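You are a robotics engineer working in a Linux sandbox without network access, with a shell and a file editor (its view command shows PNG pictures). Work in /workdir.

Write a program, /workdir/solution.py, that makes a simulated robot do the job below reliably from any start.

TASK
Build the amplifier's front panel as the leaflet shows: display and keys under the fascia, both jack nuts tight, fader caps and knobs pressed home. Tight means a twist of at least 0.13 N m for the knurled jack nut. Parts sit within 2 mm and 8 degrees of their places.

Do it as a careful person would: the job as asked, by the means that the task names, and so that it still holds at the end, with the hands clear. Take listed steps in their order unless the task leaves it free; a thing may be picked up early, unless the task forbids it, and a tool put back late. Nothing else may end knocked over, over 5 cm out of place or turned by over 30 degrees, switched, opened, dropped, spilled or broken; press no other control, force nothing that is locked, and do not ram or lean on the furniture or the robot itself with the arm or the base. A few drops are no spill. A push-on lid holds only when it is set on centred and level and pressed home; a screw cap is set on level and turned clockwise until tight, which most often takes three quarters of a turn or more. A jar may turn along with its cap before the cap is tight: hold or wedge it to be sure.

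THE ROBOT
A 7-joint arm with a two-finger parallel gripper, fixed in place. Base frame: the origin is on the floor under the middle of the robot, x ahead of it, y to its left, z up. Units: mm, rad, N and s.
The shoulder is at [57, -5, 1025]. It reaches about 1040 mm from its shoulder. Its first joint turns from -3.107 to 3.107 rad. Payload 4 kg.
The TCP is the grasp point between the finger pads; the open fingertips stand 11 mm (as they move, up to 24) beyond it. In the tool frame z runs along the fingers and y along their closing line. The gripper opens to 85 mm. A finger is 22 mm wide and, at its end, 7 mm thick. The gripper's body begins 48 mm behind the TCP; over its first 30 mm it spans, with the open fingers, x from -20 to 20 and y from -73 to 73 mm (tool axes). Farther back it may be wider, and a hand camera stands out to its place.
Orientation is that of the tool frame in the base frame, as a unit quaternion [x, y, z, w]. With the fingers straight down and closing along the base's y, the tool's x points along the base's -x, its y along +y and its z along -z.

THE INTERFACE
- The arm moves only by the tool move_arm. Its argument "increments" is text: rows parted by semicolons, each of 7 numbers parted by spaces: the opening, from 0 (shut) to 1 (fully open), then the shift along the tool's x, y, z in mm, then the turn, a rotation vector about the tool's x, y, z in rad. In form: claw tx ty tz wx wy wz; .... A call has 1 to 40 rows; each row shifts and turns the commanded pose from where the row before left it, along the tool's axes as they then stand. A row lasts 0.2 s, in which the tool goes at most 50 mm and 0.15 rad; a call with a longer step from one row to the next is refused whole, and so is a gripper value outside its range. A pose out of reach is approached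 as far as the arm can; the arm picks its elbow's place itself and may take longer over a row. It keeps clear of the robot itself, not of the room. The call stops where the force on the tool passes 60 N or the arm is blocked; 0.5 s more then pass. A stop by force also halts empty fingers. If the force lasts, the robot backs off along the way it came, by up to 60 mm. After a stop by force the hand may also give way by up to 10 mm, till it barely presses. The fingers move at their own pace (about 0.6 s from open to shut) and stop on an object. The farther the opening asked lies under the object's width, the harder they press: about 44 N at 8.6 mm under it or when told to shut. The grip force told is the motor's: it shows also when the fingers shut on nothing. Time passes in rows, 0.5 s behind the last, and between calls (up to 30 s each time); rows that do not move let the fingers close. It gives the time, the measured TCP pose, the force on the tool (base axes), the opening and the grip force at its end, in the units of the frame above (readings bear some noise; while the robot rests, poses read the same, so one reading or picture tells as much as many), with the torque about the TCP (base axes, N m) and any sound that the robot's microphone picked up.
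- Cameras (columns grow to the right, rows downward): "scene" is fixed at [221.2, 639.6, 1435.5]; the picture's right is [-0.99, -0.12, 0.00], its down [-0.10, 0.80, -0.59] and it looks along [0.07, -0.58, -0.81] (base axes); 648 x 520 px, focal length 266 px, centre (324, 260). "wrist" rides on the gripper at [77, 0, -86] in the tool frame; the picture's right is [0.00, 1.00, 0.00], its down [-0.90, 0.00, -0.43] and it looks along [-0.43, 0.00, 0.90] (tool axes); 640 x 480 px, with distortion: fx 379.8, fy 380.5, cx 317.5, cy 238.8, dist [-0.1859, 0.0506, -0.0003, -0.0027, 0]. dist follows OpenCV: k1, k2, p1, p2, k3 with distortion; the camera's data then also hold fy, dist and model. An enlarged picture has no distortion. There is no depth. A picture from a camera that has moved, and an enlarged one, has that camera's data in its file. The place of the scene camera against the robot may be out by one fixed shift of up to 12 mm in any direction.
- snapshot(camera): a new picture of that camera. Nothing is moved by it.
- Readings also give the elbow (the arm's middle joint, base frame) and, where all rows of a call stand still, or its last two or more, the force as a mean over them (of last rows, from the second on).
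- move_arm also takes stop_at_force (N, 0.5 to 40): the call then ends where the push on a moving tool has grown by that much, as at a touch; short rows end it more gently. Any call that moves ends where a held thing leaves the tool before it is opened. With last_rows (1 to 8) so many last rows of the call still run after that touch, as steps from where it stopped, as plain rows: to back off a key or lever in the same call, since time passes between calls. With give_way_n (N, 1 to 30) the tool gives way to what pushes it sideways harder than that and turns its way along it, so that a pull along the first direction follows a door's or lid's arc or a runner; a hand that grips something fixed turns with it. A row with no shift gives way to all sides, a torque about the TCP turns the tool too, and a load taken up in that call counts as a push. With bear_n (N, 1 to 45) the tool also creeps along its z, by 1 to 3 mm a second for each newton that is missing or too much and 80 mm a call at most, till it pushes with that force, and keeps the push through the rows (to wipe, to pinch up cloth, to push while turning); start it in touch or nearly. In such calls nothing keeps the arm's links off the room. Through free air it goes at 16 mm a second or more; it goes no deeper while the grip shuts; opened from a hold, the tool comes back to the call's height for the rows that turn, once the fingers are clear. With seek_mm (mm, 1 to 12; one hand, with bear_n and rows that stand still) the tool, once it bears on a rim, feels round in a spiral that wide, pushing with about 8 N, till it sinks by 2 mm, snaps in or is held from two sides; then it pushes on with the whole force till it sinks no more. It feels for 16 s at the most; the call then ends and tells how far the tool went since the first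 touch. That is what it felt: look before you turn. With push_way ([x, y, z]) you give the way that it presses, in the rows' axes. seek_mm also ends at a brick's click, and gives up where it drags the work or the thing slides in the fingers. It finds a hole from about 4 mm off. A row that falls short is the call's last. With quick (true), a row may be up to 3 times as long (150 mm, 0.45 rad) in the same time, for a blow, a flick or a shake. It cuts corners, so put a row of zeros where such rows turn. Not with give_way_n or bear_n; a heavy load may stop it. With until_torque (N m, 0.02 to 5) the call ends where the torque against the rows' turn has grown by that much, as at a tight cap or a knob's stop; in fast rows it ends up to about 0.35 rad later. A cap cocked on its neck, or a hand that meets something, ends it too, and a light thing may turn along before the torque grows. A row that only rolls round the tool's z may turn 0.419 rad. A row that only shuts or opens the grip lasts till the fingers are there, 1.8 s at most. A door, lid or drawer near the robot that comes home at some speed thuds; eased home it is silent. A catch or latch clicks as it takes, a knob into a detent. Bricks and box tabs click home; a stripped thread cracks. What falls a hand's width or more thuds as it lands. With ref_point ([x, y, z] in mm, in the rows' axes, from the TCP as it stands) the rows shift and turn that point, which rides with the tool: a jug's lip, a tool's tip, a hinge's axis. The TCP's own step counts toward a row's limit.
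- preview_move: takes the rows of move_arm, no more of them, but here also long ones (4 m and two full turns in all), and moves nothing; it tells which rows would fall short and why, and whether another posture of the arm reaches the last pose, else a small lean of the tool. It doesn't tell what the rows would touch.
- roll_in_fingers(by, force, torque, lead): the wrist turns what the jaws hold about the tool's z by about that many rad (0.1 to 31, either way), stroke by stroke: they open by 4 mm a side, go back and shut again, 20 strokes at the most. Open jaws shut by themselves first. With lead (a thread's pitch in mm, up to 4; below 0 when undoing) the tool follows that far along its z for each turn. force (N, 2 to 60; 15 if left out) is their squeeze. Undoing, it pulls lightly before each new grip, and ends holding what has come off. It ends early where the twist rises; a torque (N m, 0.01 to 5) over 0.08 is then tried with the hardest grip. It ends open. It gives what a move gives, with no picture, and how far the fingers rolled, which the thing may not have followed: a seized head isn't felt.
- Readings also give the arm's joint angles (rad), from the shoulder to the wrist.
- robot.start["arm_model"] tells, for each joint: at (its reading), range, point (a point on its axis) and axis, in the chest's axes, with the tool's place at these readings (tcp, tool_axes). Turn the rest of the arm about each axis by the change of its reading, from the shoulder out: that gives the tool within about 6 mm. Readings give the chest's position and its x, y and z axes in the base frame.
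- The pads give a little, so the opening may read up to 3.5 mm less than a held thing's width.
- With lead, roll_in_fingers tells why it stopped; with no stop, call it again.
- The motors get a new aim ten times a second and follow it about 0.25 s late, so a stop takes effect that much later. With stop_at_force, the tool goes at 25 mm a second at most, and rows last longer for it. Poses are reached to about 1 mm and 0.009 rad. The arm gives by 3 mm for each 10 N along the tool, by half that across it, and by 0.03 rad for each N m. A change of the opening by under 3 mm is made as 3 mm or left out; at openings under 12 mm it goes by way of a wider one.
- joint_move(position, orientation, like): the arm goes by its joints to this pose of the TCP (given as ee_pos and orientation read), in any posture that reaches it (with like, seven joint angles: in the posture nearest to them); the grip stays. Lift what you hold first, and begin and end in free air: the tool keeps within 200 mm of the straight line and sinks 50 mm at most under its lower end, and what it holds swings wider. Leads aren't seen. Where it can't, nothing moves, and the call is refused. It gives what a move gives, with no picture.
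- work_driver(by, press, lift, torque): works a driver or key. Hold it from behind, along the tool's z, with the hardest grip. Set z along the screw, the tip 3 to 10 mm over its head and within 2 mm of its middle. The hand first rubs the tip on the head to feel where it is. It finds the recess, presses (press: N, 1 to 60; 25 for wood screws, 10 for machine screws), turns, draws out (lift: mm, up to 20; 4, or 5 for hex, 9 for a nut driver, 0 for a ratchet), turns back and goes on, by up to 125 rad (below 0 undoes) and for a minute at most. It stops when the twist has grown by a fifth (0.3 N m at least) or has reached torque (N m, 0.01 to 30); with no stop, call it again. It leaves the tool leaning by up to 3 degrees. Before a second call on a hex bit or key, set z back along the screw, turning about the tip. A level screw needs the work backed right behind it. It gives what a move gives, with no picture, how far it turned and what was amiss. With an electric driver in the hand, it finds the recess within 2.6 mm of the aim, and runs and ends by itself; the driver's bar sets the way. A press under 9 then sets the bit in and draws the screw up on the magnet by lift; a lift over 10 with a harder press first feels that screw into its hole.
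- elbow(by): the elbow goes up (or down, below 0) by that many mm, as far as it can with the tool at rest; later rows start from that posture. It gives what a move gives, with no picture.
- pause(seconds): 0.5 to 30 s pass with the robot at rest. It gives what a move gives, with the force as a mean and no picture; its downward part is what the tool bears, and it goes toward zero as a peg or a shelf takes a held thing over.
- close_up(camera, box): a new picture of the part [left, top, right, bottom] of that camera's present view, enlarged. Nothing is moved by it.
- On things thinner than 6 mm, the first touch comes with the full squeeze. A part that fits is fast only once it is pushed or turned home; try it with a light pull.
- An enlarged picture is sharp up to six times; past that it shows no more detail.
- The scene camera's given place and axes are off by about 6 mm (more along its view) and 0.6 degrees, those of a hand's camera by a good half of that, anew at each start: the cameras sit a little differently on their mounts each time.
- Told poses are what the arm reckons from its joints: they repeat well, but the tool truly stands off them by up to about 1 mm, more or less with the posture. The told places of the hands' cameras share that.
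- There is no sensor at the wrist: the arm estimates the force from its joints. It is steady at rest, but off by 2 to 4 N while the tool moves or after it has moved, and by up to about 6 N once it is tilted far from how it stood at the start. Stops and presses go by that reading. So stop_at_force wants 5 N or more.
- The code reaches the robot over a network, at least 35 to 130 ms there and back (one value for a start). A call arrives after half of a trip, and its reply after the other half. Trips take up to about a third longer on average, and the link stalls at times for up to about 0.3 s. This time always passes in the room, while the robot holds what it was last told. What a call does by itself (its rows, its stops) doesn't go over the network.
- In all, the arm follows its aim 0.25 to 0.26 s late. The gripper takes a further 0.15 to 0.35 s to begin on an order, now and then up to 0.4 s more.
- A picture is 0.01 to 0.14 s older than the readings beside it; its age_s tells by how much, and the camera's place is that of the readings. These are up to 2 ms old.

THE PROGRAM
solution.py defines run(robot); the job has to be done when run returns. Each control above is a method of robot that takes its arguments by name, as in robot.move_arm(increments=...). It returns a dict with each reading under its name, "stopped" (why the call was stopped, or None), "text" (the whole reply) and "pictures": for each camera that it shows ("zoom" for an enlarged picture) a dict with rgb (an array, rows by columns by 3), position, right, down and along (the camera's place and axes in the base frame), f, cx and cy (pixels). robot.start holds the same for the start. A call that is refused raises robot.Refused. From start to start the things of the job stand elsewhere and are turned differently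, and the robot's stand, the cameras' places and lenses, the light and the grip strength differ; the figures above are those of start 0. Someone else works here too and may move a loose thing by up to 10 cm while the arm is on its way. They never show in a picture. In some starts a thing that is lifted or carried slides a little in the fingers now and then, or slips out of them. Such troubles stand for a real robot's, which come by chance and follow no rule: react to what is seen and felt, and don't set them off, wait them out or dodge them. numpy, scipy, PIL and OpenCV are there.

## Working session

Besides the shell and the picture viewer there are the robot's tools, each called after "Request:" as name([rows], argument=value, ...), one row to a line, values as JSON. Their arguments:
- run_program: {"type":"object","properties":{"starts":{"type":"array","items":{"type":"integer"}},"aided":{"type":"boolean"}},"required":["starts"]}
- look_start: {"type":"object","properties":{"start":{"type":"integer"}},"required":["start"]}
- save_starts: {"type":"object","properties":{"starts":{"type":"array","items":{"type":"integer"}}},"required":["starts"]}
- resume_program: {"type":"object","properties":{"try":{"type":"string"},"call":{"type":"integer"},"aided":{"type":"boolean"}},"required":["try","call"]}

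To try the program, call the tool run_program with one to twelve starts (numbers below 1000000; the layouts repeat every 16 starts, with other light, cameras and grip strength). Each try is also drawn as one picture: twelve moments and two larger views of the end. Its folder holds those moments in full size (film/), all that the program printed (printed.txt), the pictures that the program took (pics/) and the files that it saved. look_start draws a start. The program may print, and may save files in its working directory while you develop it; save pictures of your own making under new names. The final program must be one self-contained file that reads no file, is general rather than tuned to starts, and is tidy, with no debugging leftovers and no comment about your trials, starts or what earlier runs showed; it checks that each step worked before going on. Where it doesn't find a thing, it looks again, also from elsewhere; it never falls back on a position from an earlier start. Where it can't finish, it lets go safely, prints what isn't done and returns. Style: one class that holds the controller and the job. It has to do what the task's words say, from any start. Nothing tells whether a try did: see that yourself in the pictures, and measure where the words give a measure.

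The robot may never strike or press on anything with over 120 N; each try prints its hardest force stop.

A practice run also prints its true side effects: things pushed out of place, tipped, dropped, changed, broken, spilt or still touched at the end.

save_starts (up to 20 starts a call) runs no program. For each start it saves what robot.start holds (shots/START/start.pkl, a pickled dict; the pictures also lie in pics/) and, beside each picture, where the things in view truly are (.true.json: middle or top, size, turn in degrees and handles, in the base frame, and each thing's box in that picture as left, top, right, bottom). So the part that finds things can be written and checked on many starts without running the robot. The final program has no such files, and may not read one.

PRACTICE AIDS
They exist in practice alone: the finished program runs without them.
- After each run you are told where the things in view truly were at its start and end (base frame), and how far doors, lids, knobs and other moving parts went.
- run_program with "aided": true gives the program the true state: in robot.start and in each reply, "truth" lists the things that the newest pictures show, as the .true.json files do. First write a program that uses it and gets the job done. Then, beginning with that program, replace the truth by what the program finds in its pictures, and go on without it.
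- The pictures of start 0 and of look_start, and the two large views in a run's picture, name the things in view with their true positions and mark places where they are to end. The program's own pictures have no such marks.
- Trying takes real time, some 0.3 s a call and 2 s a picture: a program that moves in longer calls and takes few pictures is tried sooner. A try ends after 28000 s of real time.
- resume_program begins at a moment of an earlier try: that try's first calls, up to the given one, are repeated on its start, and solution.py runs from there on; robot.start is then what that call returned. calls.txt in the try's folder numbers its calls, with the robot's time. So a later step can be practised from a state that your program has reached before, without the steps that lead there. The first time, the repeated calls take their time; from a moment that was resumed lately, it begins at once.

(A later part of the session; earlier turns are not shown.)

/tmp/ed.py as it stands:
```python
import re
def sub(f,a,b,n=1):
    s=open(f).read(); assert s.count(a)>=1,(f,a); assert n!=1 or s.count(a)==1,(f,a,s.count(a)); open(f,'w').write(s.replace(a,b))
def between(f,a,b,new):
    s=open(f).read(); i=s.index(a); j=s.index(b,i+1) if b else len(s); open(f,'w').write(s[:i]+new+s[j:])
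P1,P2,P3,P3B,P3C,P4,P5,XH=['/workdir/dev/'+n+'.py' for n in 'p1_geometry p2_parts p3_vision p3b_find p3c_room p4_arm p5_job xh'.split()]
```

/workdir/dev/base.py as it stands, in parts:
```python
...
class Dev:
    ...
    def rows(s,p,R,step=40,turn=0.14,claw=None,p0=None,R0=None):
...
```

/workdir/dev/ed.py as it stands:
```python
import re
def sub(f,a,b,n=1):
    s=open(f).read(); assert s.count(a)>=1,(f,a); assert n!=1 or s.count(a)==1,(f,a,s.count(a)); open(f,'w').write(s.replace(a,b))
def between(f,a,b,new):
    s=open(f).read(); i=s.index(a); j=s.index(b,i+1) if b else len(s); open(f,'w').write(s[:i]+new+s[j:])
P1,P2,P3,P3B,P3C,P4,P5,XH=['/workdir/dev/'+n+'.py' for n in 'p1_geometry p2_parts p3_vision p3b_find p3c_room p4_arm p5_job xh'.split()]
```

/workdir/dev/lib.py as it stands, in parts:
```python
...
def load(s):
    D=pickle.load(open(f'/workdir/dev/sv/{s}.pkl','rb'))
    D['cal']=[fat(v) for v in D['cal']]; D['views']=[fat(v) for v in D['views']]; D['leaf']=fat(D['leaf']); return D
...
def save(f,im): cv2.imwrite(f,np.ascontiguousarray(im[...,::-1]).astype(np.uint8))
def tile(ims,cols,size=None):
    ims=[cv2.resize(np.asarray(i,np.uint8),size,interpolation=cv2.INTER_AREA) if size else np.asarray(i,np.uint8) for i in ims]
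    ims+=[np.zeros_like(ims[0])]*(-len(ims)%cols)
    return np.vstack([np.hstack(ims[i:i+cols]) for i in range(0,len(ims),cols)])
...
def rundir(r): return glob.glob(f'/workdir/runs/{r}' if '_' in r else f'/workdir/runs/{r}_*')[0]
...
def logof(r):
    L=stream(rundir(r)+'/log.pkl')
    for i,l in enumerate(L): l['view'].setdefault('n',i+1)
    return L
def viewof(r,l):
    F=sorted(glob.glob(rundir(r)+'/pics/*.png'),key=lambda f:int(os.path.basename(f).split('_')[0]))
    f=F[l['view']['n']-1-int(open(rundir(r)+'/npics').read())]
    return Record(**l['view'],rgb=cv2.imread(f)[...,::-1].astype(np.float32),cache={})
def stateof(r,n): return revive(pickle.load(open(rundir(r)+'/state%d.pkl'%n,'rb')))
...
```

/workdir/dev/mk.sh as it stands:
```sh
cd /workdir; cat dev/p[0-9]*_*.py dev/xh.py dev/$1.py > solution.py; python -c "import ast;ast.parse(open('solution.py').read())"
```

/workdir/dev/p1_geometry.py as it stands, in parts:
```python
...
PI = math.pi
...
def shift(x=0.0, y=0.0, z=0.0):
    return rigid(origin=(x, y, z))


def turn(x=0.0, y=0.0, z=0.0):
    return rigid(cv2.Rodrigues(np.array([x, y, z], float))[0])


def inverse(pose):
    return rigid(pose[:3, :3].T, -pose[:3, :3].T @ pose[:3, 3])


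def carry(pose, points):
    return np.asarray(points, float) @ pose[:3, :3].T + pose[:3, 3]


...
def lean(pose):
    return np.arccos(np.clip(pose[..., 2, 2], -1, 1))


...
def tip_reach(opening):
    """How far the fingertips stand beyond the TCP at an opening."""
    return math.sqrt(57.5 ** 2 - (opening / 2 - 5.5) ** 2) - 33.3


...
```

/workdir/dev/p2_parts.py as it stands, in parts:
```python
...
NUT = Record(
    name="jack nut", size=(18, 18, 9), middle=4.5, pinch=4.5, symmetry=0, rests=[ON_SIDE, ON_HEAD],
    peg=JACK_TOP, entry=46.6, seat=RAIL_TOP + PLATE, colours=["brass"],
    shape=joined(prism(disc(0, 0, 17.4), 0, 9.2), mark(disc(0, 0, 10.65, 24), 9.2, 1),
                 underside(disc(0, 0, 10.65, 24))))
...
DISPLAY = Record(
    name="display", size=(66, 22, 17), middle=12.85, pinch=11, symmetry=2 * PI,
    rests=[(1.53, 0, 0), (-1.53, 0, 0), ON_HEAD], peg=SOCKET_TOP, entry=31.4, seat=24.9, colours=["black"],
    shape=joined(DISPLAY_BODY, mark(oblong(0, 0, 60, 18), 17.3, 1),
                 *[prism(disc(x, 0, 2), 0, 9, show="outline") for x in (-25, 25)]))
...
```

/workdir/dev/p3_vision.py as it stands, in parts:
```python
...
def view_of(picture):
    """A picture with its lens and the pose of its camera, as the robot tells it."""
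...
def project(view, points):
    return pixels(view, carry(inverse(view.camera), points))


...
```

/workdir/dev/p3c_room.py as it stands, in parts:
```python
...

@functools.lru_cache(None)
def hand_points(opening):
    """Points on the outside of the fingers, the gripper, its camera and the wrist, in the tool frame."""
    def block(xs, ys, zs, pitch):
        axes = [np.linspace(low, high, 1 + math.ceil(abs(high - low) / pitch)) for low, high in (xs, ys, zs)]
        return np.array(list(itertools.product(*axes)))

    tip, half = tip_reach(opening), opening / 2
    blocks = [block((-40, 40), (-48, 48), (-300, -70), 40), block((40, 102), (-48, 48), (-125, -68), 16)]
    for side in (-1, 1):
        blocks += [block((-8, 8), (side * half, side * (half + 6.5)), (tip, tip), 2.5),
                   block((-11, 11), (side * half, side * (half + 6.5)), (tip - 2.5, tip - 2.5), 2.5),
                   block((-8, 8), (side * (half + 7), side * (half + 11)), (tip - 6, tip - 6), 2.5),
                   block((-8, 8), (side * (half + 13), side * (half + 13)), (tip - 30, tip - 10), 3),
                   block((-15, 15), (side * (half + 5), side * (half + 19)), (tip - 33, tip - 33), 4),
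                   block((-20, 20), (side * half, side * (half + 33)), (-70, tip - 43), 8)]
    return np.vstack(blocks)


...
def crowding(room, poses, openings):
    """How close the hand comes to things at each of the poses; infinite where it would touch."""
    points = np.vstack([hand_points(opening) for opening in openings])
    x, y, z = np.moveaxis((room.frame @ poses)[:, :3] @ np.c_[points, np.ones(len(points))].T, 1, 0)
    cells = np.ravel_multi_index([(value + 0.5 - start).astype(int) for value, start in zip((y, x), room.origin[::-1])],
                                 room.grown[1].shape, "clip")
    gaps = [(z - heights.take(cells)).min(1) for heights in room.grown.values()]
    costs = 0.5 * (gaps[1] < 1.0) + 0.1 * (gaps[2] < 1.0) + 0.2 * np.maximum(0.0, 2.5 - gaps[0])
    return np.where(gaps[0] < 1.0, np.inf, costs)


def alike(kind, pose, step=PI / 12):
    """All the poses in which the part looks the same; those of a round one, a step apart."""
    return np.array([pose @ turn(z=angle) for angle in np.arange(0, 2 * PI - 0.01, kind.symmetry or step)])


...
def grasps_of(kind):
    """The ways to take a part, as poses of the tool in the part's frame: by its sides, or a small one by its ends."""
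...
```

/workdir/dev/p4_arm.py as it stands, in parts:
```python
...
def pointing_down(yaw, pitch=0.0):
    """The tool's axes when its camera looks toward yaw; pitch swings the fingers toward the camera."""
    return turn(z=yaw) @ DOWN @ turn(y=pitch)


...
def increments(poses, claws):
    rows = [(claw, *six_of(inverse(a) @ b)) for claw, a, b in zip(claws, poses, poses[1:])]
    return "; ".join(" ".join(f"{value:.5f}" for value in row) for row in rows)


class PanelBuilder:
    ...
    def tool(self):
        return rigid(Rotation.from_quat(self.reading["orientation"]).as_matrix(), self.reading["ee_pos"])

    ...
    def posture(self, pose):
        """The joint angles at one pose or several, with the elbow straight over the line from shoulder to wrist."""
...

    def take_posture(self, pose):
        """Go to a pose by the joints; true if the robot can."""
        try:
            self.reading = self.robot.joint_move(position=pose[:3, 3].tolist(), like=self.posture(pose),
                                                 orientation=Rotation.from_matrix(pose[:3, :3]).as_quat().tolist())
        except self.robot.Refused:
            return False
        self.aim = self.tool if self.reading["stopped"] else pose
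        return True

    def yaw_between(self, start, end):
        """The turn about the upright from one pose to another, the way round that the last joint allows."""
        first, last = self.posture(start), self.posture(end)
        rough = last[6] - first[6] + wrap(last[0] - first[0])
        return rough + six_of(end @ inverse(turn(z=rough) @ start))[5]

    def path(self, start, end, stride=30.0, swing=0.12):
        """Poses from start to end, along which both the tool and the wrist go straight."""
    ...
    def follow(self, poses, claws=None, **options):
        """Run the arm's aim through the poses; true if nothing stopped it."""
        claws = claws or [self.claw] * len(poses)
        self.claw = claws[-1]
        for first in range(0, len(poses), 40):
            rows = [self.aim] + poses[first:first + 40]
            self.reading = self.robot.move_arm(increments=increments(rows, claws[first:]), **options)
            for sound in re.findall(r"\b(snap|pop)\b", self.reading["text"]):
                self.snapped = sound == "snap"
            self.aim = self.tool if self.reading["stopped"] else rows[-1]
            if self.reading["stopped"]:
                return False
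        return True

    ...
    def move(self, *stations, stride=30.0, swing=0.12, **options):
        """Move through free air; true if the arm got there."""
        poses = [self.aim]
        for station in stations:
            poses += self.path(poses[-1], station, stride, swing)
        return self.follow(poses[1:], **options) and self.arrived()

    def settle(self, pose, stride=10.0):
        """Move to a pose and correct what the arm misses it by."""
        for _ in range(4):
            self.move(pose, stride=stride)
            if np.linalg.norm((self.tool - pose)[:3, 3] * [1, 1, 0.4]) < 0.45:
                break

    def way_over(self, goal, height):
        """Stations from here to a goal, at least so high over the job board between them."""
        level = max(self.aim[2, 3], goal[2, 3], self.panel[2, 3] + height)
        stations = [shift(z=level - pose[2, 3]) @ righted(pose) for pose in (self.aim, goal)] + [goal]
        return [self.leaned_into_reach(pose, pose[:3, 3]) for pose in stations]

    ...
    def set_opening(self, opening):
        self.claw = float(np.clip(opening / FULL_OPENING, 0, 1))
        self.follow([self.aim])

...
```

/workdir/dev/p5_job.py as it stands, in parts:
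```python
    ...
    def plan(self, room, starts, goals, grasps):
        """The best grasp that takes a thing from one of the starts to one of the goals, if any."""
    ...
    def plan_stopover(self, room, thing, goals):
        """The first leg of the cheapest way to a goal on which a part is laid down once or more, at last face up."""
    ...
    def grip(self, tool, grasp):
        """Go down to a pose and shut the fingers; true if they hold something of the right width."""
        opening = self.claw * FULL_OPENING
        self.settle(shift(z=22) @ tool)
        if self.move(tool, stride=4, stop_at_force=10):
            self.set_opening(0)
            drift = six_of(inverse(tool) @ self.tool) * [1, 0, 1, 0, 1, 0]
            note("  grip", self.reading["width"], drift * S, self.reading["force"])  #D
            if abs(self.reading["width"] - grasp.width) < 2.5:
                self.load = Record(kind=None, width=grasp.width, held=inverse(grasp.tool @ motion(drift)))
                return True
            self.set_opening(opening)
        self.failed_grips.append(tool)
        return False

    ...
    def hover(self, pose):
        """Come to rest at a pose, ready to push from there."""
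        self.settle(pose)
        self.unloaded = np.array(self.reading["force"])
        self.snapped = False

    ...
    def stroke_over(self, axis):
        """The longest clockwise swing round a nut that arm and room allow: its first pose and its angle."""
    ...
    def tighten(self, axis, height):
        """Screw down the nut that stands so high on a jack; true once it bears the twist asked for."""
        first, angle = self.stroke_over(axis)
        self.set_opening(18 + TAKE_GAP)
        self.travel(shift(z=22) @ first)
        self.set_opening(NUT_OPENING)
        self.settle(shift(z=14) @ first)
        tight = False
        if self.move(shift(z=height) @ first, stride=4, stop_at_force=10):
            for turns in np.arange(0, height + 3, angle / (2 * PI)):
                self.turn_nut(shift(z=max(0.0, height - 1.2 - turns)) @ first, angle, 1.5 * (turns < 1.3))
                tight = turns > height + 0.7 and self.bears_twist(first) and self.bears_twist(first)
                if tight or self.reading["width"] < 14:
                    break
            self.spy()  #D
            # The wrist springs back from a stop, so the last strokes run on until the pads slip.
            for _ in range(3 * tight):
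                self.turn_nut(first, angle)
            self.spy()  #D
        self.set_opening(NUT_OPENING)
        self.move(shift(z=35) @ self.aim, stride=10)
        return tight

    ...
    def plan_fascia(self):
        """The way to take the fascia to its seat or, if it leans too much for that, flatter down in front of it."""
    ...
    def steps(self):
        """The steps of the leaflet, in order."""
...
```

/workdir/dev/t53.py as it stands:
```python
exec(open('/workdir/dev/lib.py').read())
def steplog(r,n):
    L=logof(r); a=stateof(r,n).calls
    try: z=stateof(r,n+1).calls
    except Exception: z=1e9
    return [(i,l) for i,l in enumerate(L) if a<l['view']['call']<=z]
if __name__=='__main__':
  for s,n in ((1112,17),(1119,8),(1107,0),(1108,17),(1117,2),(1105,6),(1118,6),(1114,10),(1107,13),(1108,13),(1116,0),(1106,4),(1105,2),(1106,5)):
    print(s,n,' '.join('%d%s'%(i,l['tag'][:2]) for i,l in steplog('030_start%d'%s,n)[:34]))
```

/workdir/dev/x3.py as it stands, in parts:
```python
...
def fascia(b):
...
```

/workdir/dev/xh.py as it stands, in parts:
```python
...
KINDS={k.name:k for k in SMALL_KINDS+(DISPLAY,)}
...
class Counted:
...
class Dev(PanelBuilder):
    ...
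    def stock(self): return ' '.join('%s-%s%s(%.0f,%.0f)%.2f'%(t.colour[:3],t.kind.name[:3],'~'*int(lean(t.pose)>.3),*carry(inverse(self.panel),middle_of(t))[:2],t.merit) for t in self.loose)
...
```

```bash
cd /workdir; sed -n '/== 14 /,/== 15 /p' runs/034_start1138/notes.txt | grep -v "^stock\|fits\|^fascia\|   id" | cut -c1-250; awk '$1>=620 && $1<=660' runs/034_start1138/joints.txt | cut -d' ' -f1,2,4-
```

```text
== 14 blue tone knob call 591 log 118 t 887.4 cpu 35
  plan 0.55 18 lean 0.09 0.09 roll -0.03 -0.04 tip [-0.35  0.    6.51] to [ 26. -22.  40.]
  take 0.81 [-0.17 -0.45  0.01]
  grip 18.0 [ 0.09  0.    0.1   0.   -0.85  0.  ] [0.4, 1.2, 0.5]
  ** call 604 move_arm stopped in row 5: the held thing left the tool; the commanded pose is now the measured one w 0.0 [496.9, 540.2, 874.2]
  newcomer 0.95 [265.5 -90. ]
  newcomer 0.03 [-82.5 -22.5]
  posture [-0.32  0.1  -0.64 -0.02  0.71 -0.17 -0.46]
tumbled 0.70 blue False [273.49 -95.4   10.36  50.58 -93.05 -90.94] lean 1.58
  no plan
  plan 6.41 18 lean 1.06 0.52 roll -2.01 -0.26 tip [-2.6   0.    8.87] to [  62. -168.    0.]
  astray [ 10.79  -1.96  -5.22   9.68 -40.1    1.14] [1.408, 1.489, 1.047, 0.616, -0.031, 1.307, -1.66]
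  posture [ 0.23  0.11  1.05  0.01 -1.05 -0.15  0.31]
  astray [-9.78  2.06 10.26 -8.34 36.41  2.81] [1.122, 1.101, 0.726, 0.559, -0.311, 1.457, -1.3]
  astray [ 11.69  -2.75  -5.06  10.07 -29.11   5.5 ] [1.276, 1.395, 0.398, 0.606, 0.644, 1.365, -1.888]
  take 0.79 [-0.41 -0.22 -0.01]
  astray [ 16.11  -4.51  -7.53  23.5  -74.18  -4.14] [1.265, 1.377, 0.379, 0.625, 0.63, 1.335, -1.871]
  ** call 635 move_arm stopped in row 2: the force on the tool passed its limit at 71 N (the readings are from after the stop); the commanded pose is now the measured one w 29.5 [560.6, 520.9, 815.6]
  astray [ 20.59  -4.1   -7.28   1.54 -27.17  14.2 ] [1.267, 1.417, 0.407, 0.555, 0.632, 1.396, -1.878]
  ** call 637 move_arm stopped in row 3: the arm was blocked (hand on something outside); the commanded pose is now the measured one w 29.5 [563.2, 518.7, 813.1]
  ** call 638 move_arm stopped in row 4: the force on the tool changed by as much as was asked; the commanded pose now lies on the row's line, as far along as the tool got w 29.5 [563.1, 518.9, 813.9]
  astray [ -0.57  -1.45   3.71 -13.16  -7.43  -3.73] [0.525, 0.66, -0.735, 1.71, 0.368, 0.443, 0.271]
  posture [-0.47  0.13 -0.73 -0.02  1.01 -0.06 -0.85]
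  newcomer 0.96 [267.  -91.5]
  newcomer 0.03 [-82.5 -22.5]
tumbled 0.72 blue False [273.68 -95.77   9.71  48.53 -93.52 -89.71] lean 1.58
  no plan
  plan 8.19 19 lean 0.21 0.00 roll 0.33 -0.20 tip [0.  4.  9.5] to [ 174.75 -196.23    9.45]
  take 0.66 [-0.23 -0.24  0.  ]
  grip 18.8 [ 0.15  0.   -0.89  0.    0.21 -0.  ] [0.6, -0.3, 0.4]
  held 0.42/28 0.45/30 0.53/35 [-0.06 -0.29 -0.01 -0.51  0.04 -0.53]
  push -0.1,-0.2,3.3 F0,0,0 | -0.2,0.7,1.6 F-1,1,0 | 0.1,0.5,0.1 F0,2,1 | 0.2,0.4,0.1 F-1,1,4 | 0.1,0.3,0.1 F-1,1,6
  posture [-0.47  0.15 -0.74 -0.02  0.79 -0.28 -0.65]
tumbled 0.76 blue False [ 175.78 -195.02   10.26   29.14 -111.   -109.41] lean 1.58
  no plan
  plan 5.13 18 lean 0.80 0.79 roll -2.30 -0.82 tip [1.41 0.   8.79] to [ 170. -188.    0.]
  posture [ 0.29  0.12  0.96  0.02 -0.85 -0.09  0.4 ]
  take 0.80 [-0.1  -0.25  0.  ]
  grip 17.6 [-0.47  0.    0.07  0.    5.51  0.  ] [-1.2, 1.2, 1.3]
  held 0.88/65 0.88/65 0.77/57 [-0.19 -0.11 -0.01 -1.    4.45  0.85]
  push -0.5,-0.1,1.9 F0,0,0 | -0.3,-0.1,1.4 F-1,-1,3 | -0.2,-0.1,1.4 F-2,-3,7
  plan 0.29 18 lean 0.00 0.00 roll 0.06 -0.04 tip [0.  0.  6.5] to [ 26. -22.  40.]
  take 0.72 [-0.46 -0.27  0.02]
  grip 18.0 [-0.27  0.    0.19  0.   -2.58  0.  ] [-0.9, 0.9, 0.7]
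  held 0.79/65 0.79/65 0.79/66 [-0.11  0.02 -0.01  1.5   0.05 -0.06]
  panel 0.74 687 [ 0.07  0.42  0.37  1.11 -1.39 -1.33]
  push 0.1,0.0,17.4 F0,0,0 | 0.3,0.1,15.2 F1,-0,1 | -0.7,0.4,13.2 F1,-0,1 | 0.1,-0.4,11.5 F1,-0,-0 | -0.0,-0.3,9.8 F1,0,-0 | 0.1,-0.4,7.3 F1,-0,-1
  push 0.1,-0.4,7.3 F1,-0,-1 | -0.2,0.1,5.3 F-1,-1,-0 | -0.2,0.2,3.5 F-1,-1,0 | -0.2,0.1,2.0 F-1,-1,1 | -0.2,0.1,2.0 F-1,-2,3 | -0.2,0.1,1.9 F-2,-3,6 | -0.2,0.1,1.9 F-3,-5,12 | -0.3,-0.0,1.8 F-2,-4,16 | -0.3,-0.0,1.7 F-3,-5,21 | -0.2,-0.1,1.4 F-4,-5,
  panel 0.70 351 [ 0.08  0.15  0.33  0.99  0.13 -0.33]
  check 0.85 [-0.    0.01  1.    0.04  0.62  0.15]
== 15 green tone knob call 748 log 158 t 1199.9 cpu 136
621 938.6 0.96 0.939 -0.023 0.944 0.396 1.155 0.51 527.1 501.2 887.9 85.2 1.1 0.8 0.8
623 940.9 0.082 0.97 -0.635 1.342 -0.134 0.679 1.295 577.7 409.9 858.8 85.2 0.0 0.3 -0.5
624 942.1 0.38 0.85 -0.386 0.998 0.037 1.161 0.974 578.6 408.5 938.8 85.2 -0.5 0.3 0.7
625 943.7 0.534 0.815 -0.033 1.007 -0.251 1.178 1.129 577.8 410.2 939.3 85.2 0.0 0.4 -1.1
626 946.0 0.227 0.901 -0.33 1.349 -0.518 0.738 1.56 577.8 410.0 858.1 84.8 -0.5 -1.3 -1.0
629 979.6 1.408 1.489 1.047 0.616 -0.031 1.307 -1.66 558.8 515.6 817.3 29.5 0.3 -4.0 18.3
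630 981.4 1.122 1.101 0.726 0.559 -0.311 1.457 -1.3 552.8 517.4 925.9 29.5 -0.6 -0.5 0.3
631 984.7 0.934 1.079 0.026 0.459 0.278 1.522 -1.445 557.2 514.0 939.1 29.5 -0.5 0.5 0.2
632 987.1 1.276 1.395 0.398 0.606 0.644 1.365 -1.888 559.7 516.0 818.0 29.5 0.2 -4.4 16.5
634 988.4 1.265 1.377 0.379 0.625 0.63 1.335 -1.871 560.2 517.4 813.0 29.5 2.2 -8.8 40.8
635 989.5 1.265 1.361 0.38 0.642 0.621 1.314 -1.878 560.6 520.9 815.6 29.5 -0.9 1.3 2.7
636 990.6 1.267 1.417 0.407 0.555 0.632 1.396 -1.878 562.1 515.9 816.8 29.5 2.2 0.8 26.1
637 992.4 1.251 1.388 0.382 0.578 0.606 1.361 -1.855 563.2 518.7 813.1 29.5 0.3 0.2 3.0
638 993.7 1.264 1.398 0.4 0.583 0.618 1.361 -1.869 563.1 518.9 813.9 29.5 0.2 0.1 1.6
639 999.8 0.525 0.66 -0.735 1.71 0.368 0.443 0.271 306.2 542.4 921.4 85.2 -0.5 -0.2 -0.6
640 1001.0 0.689 0.688 -0.665 1.426 0.372 0.887 0.23 306.6 542.4 938.9 85.2 -0.7 0.2 -0.2
641 1003.4 1.044 0.59 -0.03 1.447 -0.18 0.855 0.642 307.3 540.9 938.5 85.2 1.6 -0.4 -0.3
642 1004.9 0.803 0.55 -0.26 1.719 -0.389 0.461 0.923 307.5 540.7 924.9 85.2 -1.3 -0.2 -1.0
644 1006.8 1.065 0.567 0.007 1.403 -0.096 1.04 0.588 309.0 498.0 951.6 85.2 1.6 0.5 -1.8
646 1009.6 0.773 1.033 0.014 0.503 -0.129 1.431 0.848 557.7 535.2 948.9 85.2 0.4 -0.5 -0.4
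648 1012.1 0.52 0.752 0.005 1.058 -0.143 1.258 1.131 574.8 342.0 951.4 85.2 0.7 0.1 -0.3
650 1015.0 0.761 0.262 -0.049 1.895 -0.124 0.885 0.873 314.7 312.8 951.2 85.2 0.8 -0.4 -0.6
652 1017.8 1.244 0.073 -0.349 2.14 0.031 0.784 -0.005 55.7 323.8 951.5 85.2 0.1 0.7 -0.3
654 1020.3 1.419 0.517 -0.272 1.518 0.175 0.979 -0.127 47.0 528.8 950.9 85.2 -0.1 0.0 -0.4
656 1036.2 0.588 1.127 -0.288 0.501 0.094 1.482 0.902 587.1 467.7 891.3 85.2 -0.6 -0.1 -1.2
658 1038.2 0.953 0.937 -0.031 0.948 0.403 1.152 0.51 529.6 499.5 887.6 85.2 1.2 0.3 1.3
660 1040.5 0.084 0.969 -0.621 1.335 -0.157 0.689 1.314 579.1 408.4 859.2 85.2 -0.7 0.6 0.7
```

```bash
cd /workdir; python - <<'E'
exec(open('/workdir/dev/lib.py').read())
r='034_start1138'; L=logof(r); b=stateof(r,14)
I=[i for i,l in enumerate(L) if 620<=l['view']['call']<=640]
print([(i,L[i]['tag']) for i in I])
l=[L[i] for i in I if L[i]['tag']=='take'][0]
T=inverse(b.panel)@l['view']['tool']; print(T)
print('cam',carry(T,(77,0,-86)),'wrist',carry(T,(0,0,-309)))
P=carry(T,hand_points(29)); print(P[P[:,2].argsort()[:5]])
print(carry(T,list(itertools.product((40,102),(-48,48),(-125,-68)))))
print(b.stock())
print(os.listdir(rundir(r)+'/film'))
ims=[viewof(r,L[i]).rgb for i in range(I[0]-7,I[0]) if L[i]['tag']=='survey'][1:4]+[viewof(r,l).rgb]
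save('/tmp/a.png',tile(ims,2,(640,480)))
E
```

```text
[(128, 'tumbled'), (129, 'tumbled'), (130, 'tumbled'), (131, 'take')]
[[  0.44  -0.52   0.73 250.72]
 [ -0.26  -0.85  -0.45 -77.67]
 [  0.86   0.01  -0.52  68.8 ]
 [  0.     0.     0.     1.  ]]
cam [222.48 -59.09 179.18] wrist [ 26.22  62.15 228.59]
[[272.08 -66.37  48.34]
 [270.94 -68.22  48.36]
 [269.81 -70.06  48.38]
 [268.68 -71.91  48.4 ]
 [253.48 -96.61  48.67]]
[[ 202.83    9.21  167.23]
 [ 244.25  -16.58  137.75]
 [ 152.55  -72.56  168.12]
 [ 193.96  -98.35  138.65]
 [ 230.4    -7.16  220.29]
 [ 271.82  -32.95  190.82]
 [ 180.12  -88.93  221.19]
 [ 221.53 -114.72  191.71]]
red-ton(241,-135)0.88 bla-fad(-407,-25)0.27 bla-fad(-383,-2)0.26 sil-vol(245,21)0.87 gre-ton(290,-76)0.84 blu-ton(225,-56)0.67
['09_941s.png', '08_764s.png', '01_54s.png', '10_1131s.png', '02_89s.png', '07_652s.png', '06_450s.png', '00_0s.png', '11_1389s.png', '05_326s.png', '04_207s.png', '03_145s.png']
```

View /tmp/a.png

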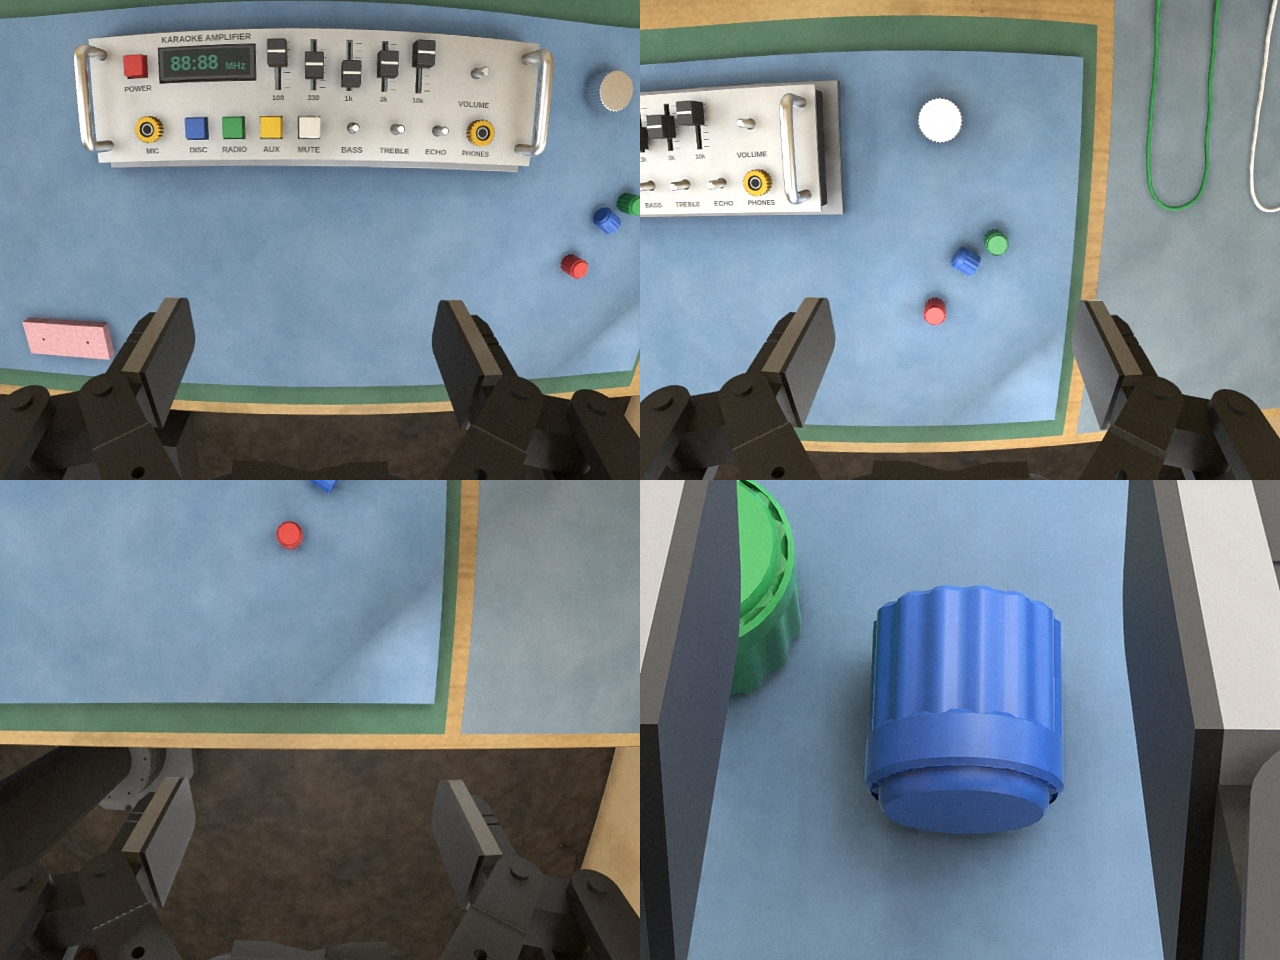

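View /workdir/runs/034_start1138/film.png

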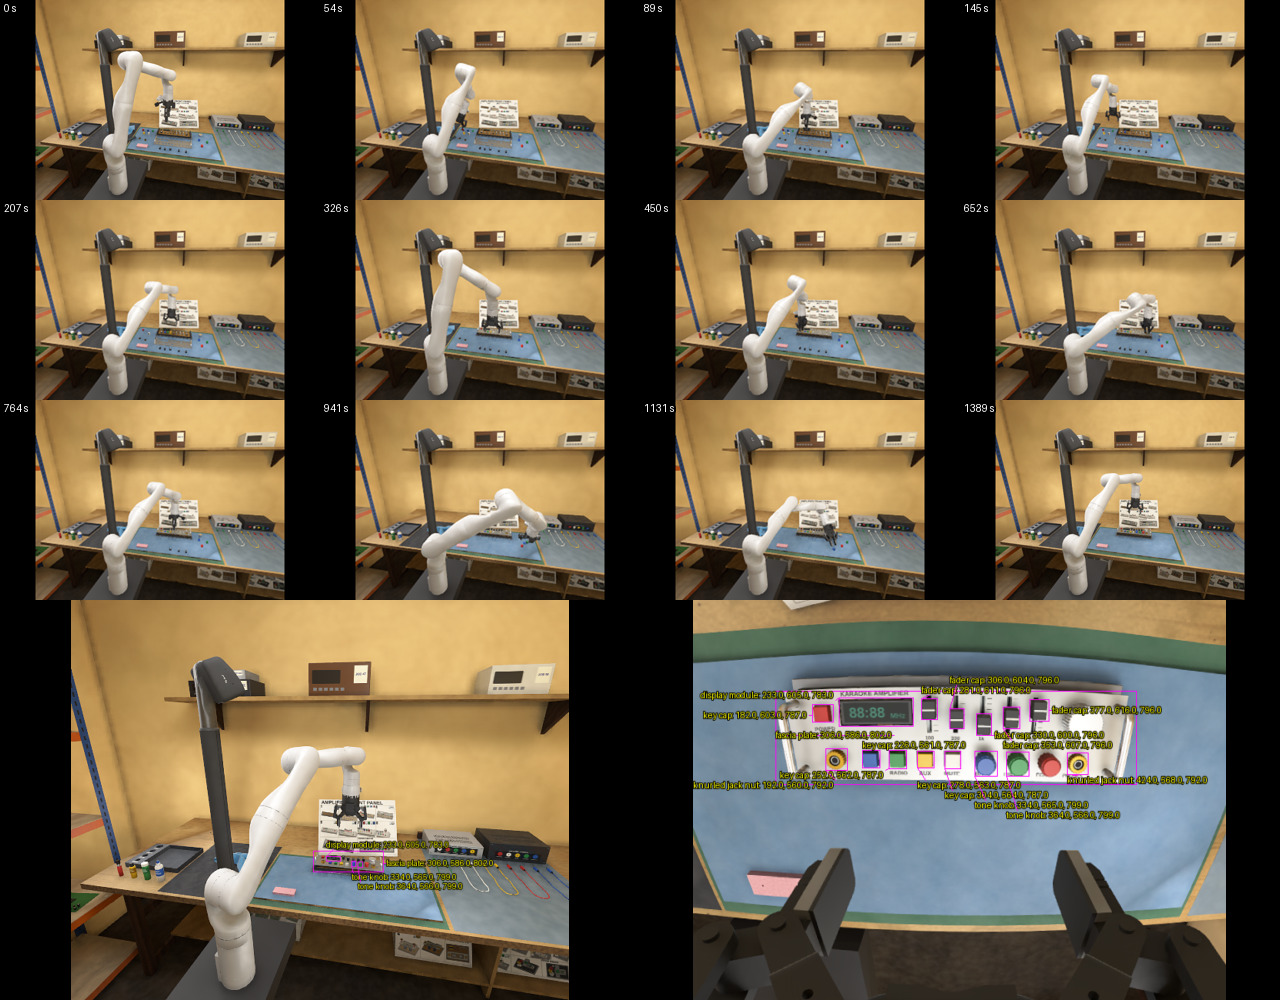

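```bash
cd /workdir; python - <<'E'
exec(open('/workdir/dev/lib.py').read())
r='034_start1138'; L=logof(r); b=stateof(r,14)
open('dev/xp.py','w').write('''
def run(robot):
    b=Dev(Counted(robot)); b.panel=np.array(%r); T=np.array(%r)
    b.set_opening(29); b.take_posture(shift(z=100)@T); b.move(shift(z=30)@T)
    print(b.reading['force'],b.reading['torque'])
    b.move(shift(z=-30)@T,stride=2,stop_at_force=8)
    print(b.reading['stopped'],b.reading['force'],b.reading['torque'],(b.tool-T)[:3,3])
    p=robot.snapshot(camera='scene')['pictures']['scene']; v=view_of(p); u=project(v,carry(b.tool,(0,0,-200)))
    robot.close_up(camera='scene',box=[int(u[0]-120),int(u[1]-100),int(u[0]+120),int(u[1]+100)])
    robot.pause(seconds=2)
'''%(b.panel.tolist(),L[131]['view']['tool'].tolist()))
E
sh dev/mk.sh xp
```

```text
(no output)
```

Request:
run_program(starts=[1138], aided=true)

```text
start 1138: the program ran to its end; ended at 24 s after 7 calls; force stops 0; side effects: none; picture: runs/035_start1138/film.png
truly, at the start (base frame, mm): fascia plate middle [312.0, 455.0, 766.0], turned 2.0 degrees; display module middle [-50.0, 437.0, 753.0], turned 45.0 degrees; key cap middle [24.0, 540.0, 758.0], turned -3.0 degrees; key cap middle [74.0, 542.0, 758.0], turned 2.0 degrees; fader cap middle [220.0, 361.0, 756.0], turned -16.0 degrees; fader cap middle [260.0, 358.0, 756.0], turned 2.0 degrees; fader cap middle [303.0, 365.0, 756.0], turned -86.0 degrees; fader cap middle [370.0, 362.0, 756.0], turned -2.0 degrees; fader cap middle [425.0, 364.0, 756.0], turned 2.0 degrees; tone knob middle [534.0, 538.0, 758.0], turned 2.0 degrees; tone knob middle [600.0, 520.0, 758.0], turned 2.0 degrees; tone knob middle [552.0, 458.0, 758.0], turned 2.0 degrees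; volume knob middle [551.0, 613.0, 759.0], turned 2.0 degrees; blue job board middle [310.0, 490.0, 749.0], turned 2.0 degrees; control board middle [307.0, 585.0, 776.0], turned 2.0 degrees
truly, at the end (base frame, mm): fascia plate middle [312.0, 455.0, 766.0], turned 2.0 degrees; key cap middle [47.0, 596.0, 758.0], turned 2.0 degrees; key cap middle [97.0, 598.0, 758.0], turned 7.0 degrees; key cap middle [24.0, 540.0, 758.0], turned -3.0 degrees; key cap middle [74.0, 542.0, 758.0], turned 2.0 degrees; knurled jack nut middle [11.0, 455.0, 753.0], turned 2.0 degrees; knurled jack nut middle [69.0, 445.0, 753.0], turned 61.0 degrees; fader cap middle [220.0, 361.0, 756.0], turned -16.0 degrees; fader cap middle [260.0, 358.0, 756.0], turned 2.0 degrees; fader cap middle [303.0, 365.0, 756.0], turned -86.0 degrees; fader cap middle [370.0, 362.0, 756.0], turned -2.0 degrees; fader cap middle [425.0, 364.0, 756.0], turned 2.0 degrees; tone knob middle [534.0, 538.0, 758.0], turned 2.0 degrees; tone knob middle [600.0, 520.0, 758.0], turned 2.0 degrees; tone knob middle [552.0, 458.0, 758.0], turned 2.0 degrees; green signal lead middle [764.0, 646.0, 742.0]
[-1.9, 0.6, 0.6] [0.06, 0.15, 0.08]
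None [-0.5, -0.6, 1.4] [0.22, 0.32, 0.29] [ -0.53  -0.14 -29.38]
```

```bash
cd /workdir; python - <<'E'
exec(open('/workdir/dev/lib.py').read())
r='034_start1138'; b=stateof(r,0)
open('dev/xp.py','w').write('''
def run(robot):
    b=Dev(Counted(robot)); b.panel=np.array(%r); F=np.array(%r)
    b.set_opening(29)
    for roll in (0,0.5,-0.5,1.0,-1.0,1.57):
        out=[]
        for k,s in enumerate((45,60,75,90,105,120,140,160,190)):
            T=F@shift(150,0,35)@pointing_down(0,1.4)@turn(z=roll)@shift(z=s)
            if T[2,0]<0 or (inverse(F)@T)[0,2]<0: T=F@shift(150,0,35)@pointing_down(PI,1.4)@turn(z=roll)@shift(z=s)
            if k==0:
                if out is not None and roll: b.move(shift(z=60)@b.aim)
                if not b.take_posture(shift(z=170)@T): print('refused',roll); break
            b.move(shift(z=95)@T); f0=np.array(b.reading['force']); t0=np.array(b.reading['torque'])
            b.move(shift(z=5)@T,stride=3,stop_at_force=6)
            f=np.array(b.reading['force'])-f0; t=np.array(b.reading['torque'])-t0
            arm=np.cross(f,t)/(f@f)*1e3@b.tool[:3,:3]
            out.append('%%d:%%.1f(F%%.0f y%%.0f z%%.0f)'%%(s,(b.tool-T)[2,3],f[2],arm[1],arm[2]))
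            b.move(shift(z=95)@T)
        print(roll,*out)
'''%(b.panel.tolist(),b.fascia.tolist()))
E
sh dev/mk.sh xp
```

```text
(no output)
```

Request:
run_program(starts=[1138], aided=true)

```text
start 1138: the program ran to its end; ended at 435 s after 175 calls; force stops 0; side effects: none; picture: runs/036_start1138/film.png
truly, at the start (base frame, mm): fascia plate middle [312.0, 455.0, 766.0], turned 2.0 degrees; display module middle [-50.0, 437.0, 753.0], turned 45.0 degrees; key cap middle [24.0, 540.0, 758.0], turned -3.0 degrees; key cap middle [74.0, 542.0, 758.0], turned 2.0 degrees; fader cap middle [220.0, 361.0, 756.0], turned -16.0 degrees; fader cap middle [260.0, 358.0, 756.0], turned 2.0 degrees; fader cap middle [303.0, 365.0, 756.0], turned -86.0 degrees; fader cap middle [370.0, 362.0, 756.0], turned -2.0 degrees; fader cap middle [425.0, 364.0, 756.0], turned 2.0 degrees; tone knob middle [534.0, 538.0, 758.0], turned 2.0 degrees; tone knob middle [600.0, 520.0, 758.0], turned 2.0 degrees; tone knob middle [552.0, 458.0, 758.0], turned 2.0 degrees; volume knob middle [551.0, 613.0, 759.0], turned 2.0 degrees; blue job board middle [310.0, 490.0, 749.0], turned 2.0 degrees; control board middle [307.0, 585.0, 776.0], turned 2.0 degrees
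truly, at the end (base frame, mm): fascia plate middle [307.0, 453.0, 766.0], turned 1.0 degrees; key cap middle [24.0, 540.0, 758.0], turned -3.0 degrees; key cap middle [74.0, 542.0, 758.0], turned 2.0 degrees; fader cap middle [220.0, 361.0, 756.0], turned -16.0 degrees; fader cap middle [260.0, 358.0, 756.0], turned 2.0 degrees; fader cap middle [303.0, 365.0, 756.0], turned -86.0 degrees; fader cap middle [370.0, 362.0, 756.0], turned -2.0 degrees; tone knob middle [534.0, 538.0, 758.0], turned 2.0 degrees; tone knob middle [552.0, 459.0, 758.0], turned 2.0 degrees; green signal lead middle [764.0, 646.0, 742.0]; white signal lead middle [879.0, 650.0, 742.0]; blue job board middle [310.0, 490.0, 749.0], turned 2.0 degrees; control board middle [307.0, 585.0, 776.0], turned 2.0 degrees; white signal plug middle [846.0, 779.0, 746.0], turned -178.0 degrees; yellow signal lead middle [995.0, 653.0, 742.0]; white signal plug middle [904.0, 781.0, 746.0], turned -178.0 degrees
0 45:17.8(F-1 y29 z-138) 60:18.7(F2 y-20 z-58) 75:20.8(F-1 y34 z11) 90:53.5(F0 y-69 z40) 105:54.5(F-0 y23 z-107) 120:54.5(F0 y-28 z-142) 140:38.4(F-1 y-104 z-198) 160:38.7(F2 y7 z-117) 190:54.4(F2 y-6 z-158)
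0.5 45:33.8(F0 y-156 z-399) 60:27.6(F2 y-20 z-119) 75:28.1(F-1 y62 z-74) 90:54.9(F2 y-45 z-162) 105:54.9(F0 y-34 z-9) 120:55.9(F-2 y38 z-142) 140:38.2(F3 y0 z-100) 160:37.2(F2 y45 z-162) 190:36.3(F1 y-7 z-203)
-0.5 45:32.8(F-0 y-131 z-95) 60:27.2(F-0 y-37 z-110) 75:28.1(F-0 y162 z-81) 90:54.4(F2 y2 z-57) 105:55.0(F-1 y47 z-66) 120:56.0(F2 y4 z-168) 140:38.0(F1 y-47 z-91) 160:38.2(F1 y-10 z-186) 190:55.5(F3 y-52 z-139)
1.0 45:50.9(F1 y-66 z-146) 60:56.6(F0 y-105 z-131) 75:61.7(F1 y-78 z-177) 90:47.9(F1 y-65 z-76) 105:39.8(F1 y-88 z-124) 120:42.4(F0 y-64 z-213) 140:41.5(F1 y-39 z-55) 160:41.5(F0 y-156 z-49) 190:45.9(F0 y44 z-150)
-1.0 45:50.7(F2 y-40 z-102) 60:56.7(F0 y-46 z-165) 75:62.0(F2 y-60 z-126) 90:44.0(F1 y72 z-183) 105:43.1(F0 y130 z-27) 120:42.7(F1 y12 z-126) 140:38.4(F0 y62 z-24) 160:41.3(F2 y-46 z-123) 190:46.5(F-0 y64 z-2)
1.57 45:53.7(F1 y-20 z-89) 60:60.0(F-1 y-2 z-131) 75:65.7(F0 y3 z-177) 90:45.6(F-0 y310 z15) 105:38.0(F2 y63 z-89) 120:46.5(F0 y89 z-38) 140:54.7(F-0 y17 z-31) 160:62.4(F1 y-69 z-58) 190:50.4(F-0 y-87 z-57)
```

```bash
cd /workdir; python - <<'E'
exec(open('/workdir/dev/ed.py').read())
between(P3C,'@functools.lru_cache(None)','        blocks += [block((-8, 8), (side * half','''def block(xs, ys, zs, pitch):
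    """Points on the outside of a box."""
    axes = [np.linspace(low, high, 1 + math.ceil(abs(high - low) / pitch)) for low, high in (xs, ys, zs)]
    points = np.array(list(itertools.product(*axes)))
    return points[(points[..., None] == (xs, ys, zs)).any((1, 2))]


@functools.lru_cache(None)
def hand_points(openings):
    """Points on the outside of the wrist, the gripper, its camera and the fingers at some openings, in the tool frame."""
    blocks = [block((-40, 40), (-48, 48), (-300, -70), 10), block((-57, -57), (-24, 24), (-300, -78), 10),
              block((40, 102), (-48, 48), (-125, -68), 10)]
    for opening, side in itertools.product(openings, (-1, 1)):
        tip, half = tip_reach(opening), opening / 2
''')
sub(P3C,'points = np.vstack([hand_points(opening) for opening in openings])','points = hand_points(openings)')
between(P4,'    def take_posture','    def yaw_between','''    def conclude(self, reading, aim):
        """Take note of how a move has ended; true if nothing stopped it."""
        self.reading = dict(reading)
        if reading["stopped"] and self.load:
            # Fingers that have lost their part take a moment to shut.
            self.reading["width"] = self.robot.pause(seconds=1.0)["width"]
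        for sound in re.findall(r"\\b(snap|pop)\\b", reading["text"]):
            self.snapped = sound == "snap"
        self.aim = self.tool if reading["stopped"] else aim
        return not reading["stopped"]

    def take_posture(self, pose):
        """Go to a pose by the joints; true if the robot can."""
        try:
            self.conclude(self.robot.joint_move(position=pose[:3, 3].tolist(), like=self.posture(pose),
                                                orientation=Rotation.from_matrix(pose[:3, :3]).as_quat().tolist()), pose)
        except self.robot.Refused:
            return False
        return True

''')
between(P4,'            self.reading = self.robot.move_arm(','                return False','''            if not self.conclude(self.robot.move_arm(increments=increments(rows, claws[first:]), **options), rows[-1]):
''')
between(P4,'    def settle','    def way_over','''    def settle(self, pose):
        """Move gently to a pose and correct what the arm misses it by; true if nothing was in the way."""
        for _ in range(4):
            if not self.move(pose, stride=5, stop_at_force=20):
                return False
            if np.linalg.norm((self.tool - pose)[:3, 3] * [1, 1, 0.4]) < 0.45:
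                break
        return True

''')
sub(P5,'''        self.settle(shift(z=22) @ tool)
        if self.move(tool, stride=4, stop_at_force=10):''','''        if self.settle(shift(z=22) @ tool) and self.move(tool, stride=4, stop_at_force=10):''')
sub(P5,'''        self.settle(shift(z=14) @ first)
        tight = False
        if self.move(''','''        tight = False
        if self.settle(shift(z=14) @ first) and self.move(''')
E
grep -n "settle(\|hover(\|hand_points\|crowding(\|awkwardness(" dev/p*_*.py
```

```text
dev/p3c_room.py:13:def hand_points(openings):
dev/p3c_room.py:50:def crowding(room, poses, openings):
dev/p3c_room.py:52:    points = hand_points(openings)
dev/p4_arm.py:152:    def settle(self, pose):
dev/p5_job.py:169:    def awkwardness(self, room, tools, openings):
dev/p5_job.py:176:        for cost in (self.strain, lambda poses: crowding(room, poses, openings)):
dev/p5_job.py:184:        costs = self.awkwardness(room, poses @ grasp.tool, (grasp.width, grasp.width + gap))
dev/p5_job.py:215:        at_stops = np.stack([self.awkwardness(room, stops @ grasp.tool, (grasp.width, grasp.width + TAKE_GAP))
dev/p5_job.py:243:        if self.settle(shift(z=22) @ tool) and self.move(tool, stride=4, stop_at_force=10):
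dev/p5_job.py:317:    def hover(self, pose):
dev/p5_job.py:319:        self.settle(pose)
dev/p5_job.py:327:            self.hover(shift(z=3) @ goal @ inverse(load.held))
dev/p5_job.py:346:            costs = self.awkwardness(room, goals @ inverse(load.held), (load.width, load.width + RELEASE_GAP))
dev/p5_job.py:365:                self.hover(shift(z=top + 2.5) @ line)
dev/p5_job.py:380:        line = poses[self.awkwardness(self.room(), shift(z=3) @ poses, (0,)).argmin()]
dev/p5_job.py:383:        self.hover(shift(z=9) @ line)
dev/p5_job.py:459:            costs = self.awkwardness(room, poses, (18, 18 + RELEASE_GAP))
dev/p5_job.py:480:            self.settle(first)
dev/p5_job.py:499:        if self.settle(shift(z=14) @ first) and self.move(shift(z=height) @ first, stride=4, stop_at_force=10):
dev/p5_job.py:577:            self.hover(shift(z=23) @ line)
```

```bash
cd /workdir; python - <<'E'
exec(open('/workdir/dev/ed.py').read())
sub(P5,'''            self.hover(shift(z=3) @ goal @ inverse(load.held))
''','''            self.hover(shift(z=3) @ goal @ inverse(load.held))
        if self.holding:
''')
E
cat > dev/t70.py <<'E'
exec(open('/workdir/dev/t53.py').read().split("if __name__")[0])
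import sys
def note(*a,**k): pass
new=hand_points
ns=dict(globals()); exec(open('/workdir/bak/v4/p3c_room.py').read().split('def height_map')[0],ns)
old=lambda o: np.vstack([ns['hand_points'](x) for x in o])
print(len(new((18,29))),len(old((18,29))))
for d in sorted(sum([glob.glob('/workdir/runs/'+a) for a in sys.argv[1:]],[])):
    r=os.path.basename(d); out=[]
    for n in range(18):
        b=stateof(r,n); b.failed_grips=[]; st=b.steps()[n][1]
        takes=[l for _,l in steplog(r,n) if l['tag']=='take'] if n!=6 else [None]
        for l in takes:
            res=[]
            for hand_points in (old,new):
                if n==6: res.append(b.plan_fascia()[0].cost); continue
                kind=KINDS[l['kind']]; thing=Record(kind=kind,pose=l['pose']); seat=shift(*st.args[-1],kind.seat+3.5*(kind is DISPLAY))
                room,goals=b.room(thing),alike(kind,b.panel@seat)
                p=b.plan(room,alike(kind,thing.pose),goals,grasps_of(kind)) if lean(thing.pose)<(2 if kind is DISPLAY else .3) else None
                if p is None and l is takes[0]: p=b.plan_stopover(room,thing,goals)
                res.append((p.cost if p else -1)+(b.stroke_over((b.panel@seat)[:2,3])[1] if kind is NUT else 0))
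            if abs(res[0]-res[1])>.005: out.append('%d:%.2f>%.2f'%(n,*res))
    print(r[-4:],*out,flush=True)
E
(python dev/t70.py '034_start112*' '034_start113[016]' > /tmp/o1 2>&1 &  python dev/t70.py '034_start113[789]' '034_start114[012]' > /tmp/o2 2>&1; wait); cat /tmp/o1 /tmp/o2
```

```text
3036 2458
1128
1129
1130
1131
1136 0:12.75>12.79
3036 2458
1137
1138
1139 0:2.21>2.29
1140
1141
1142
```

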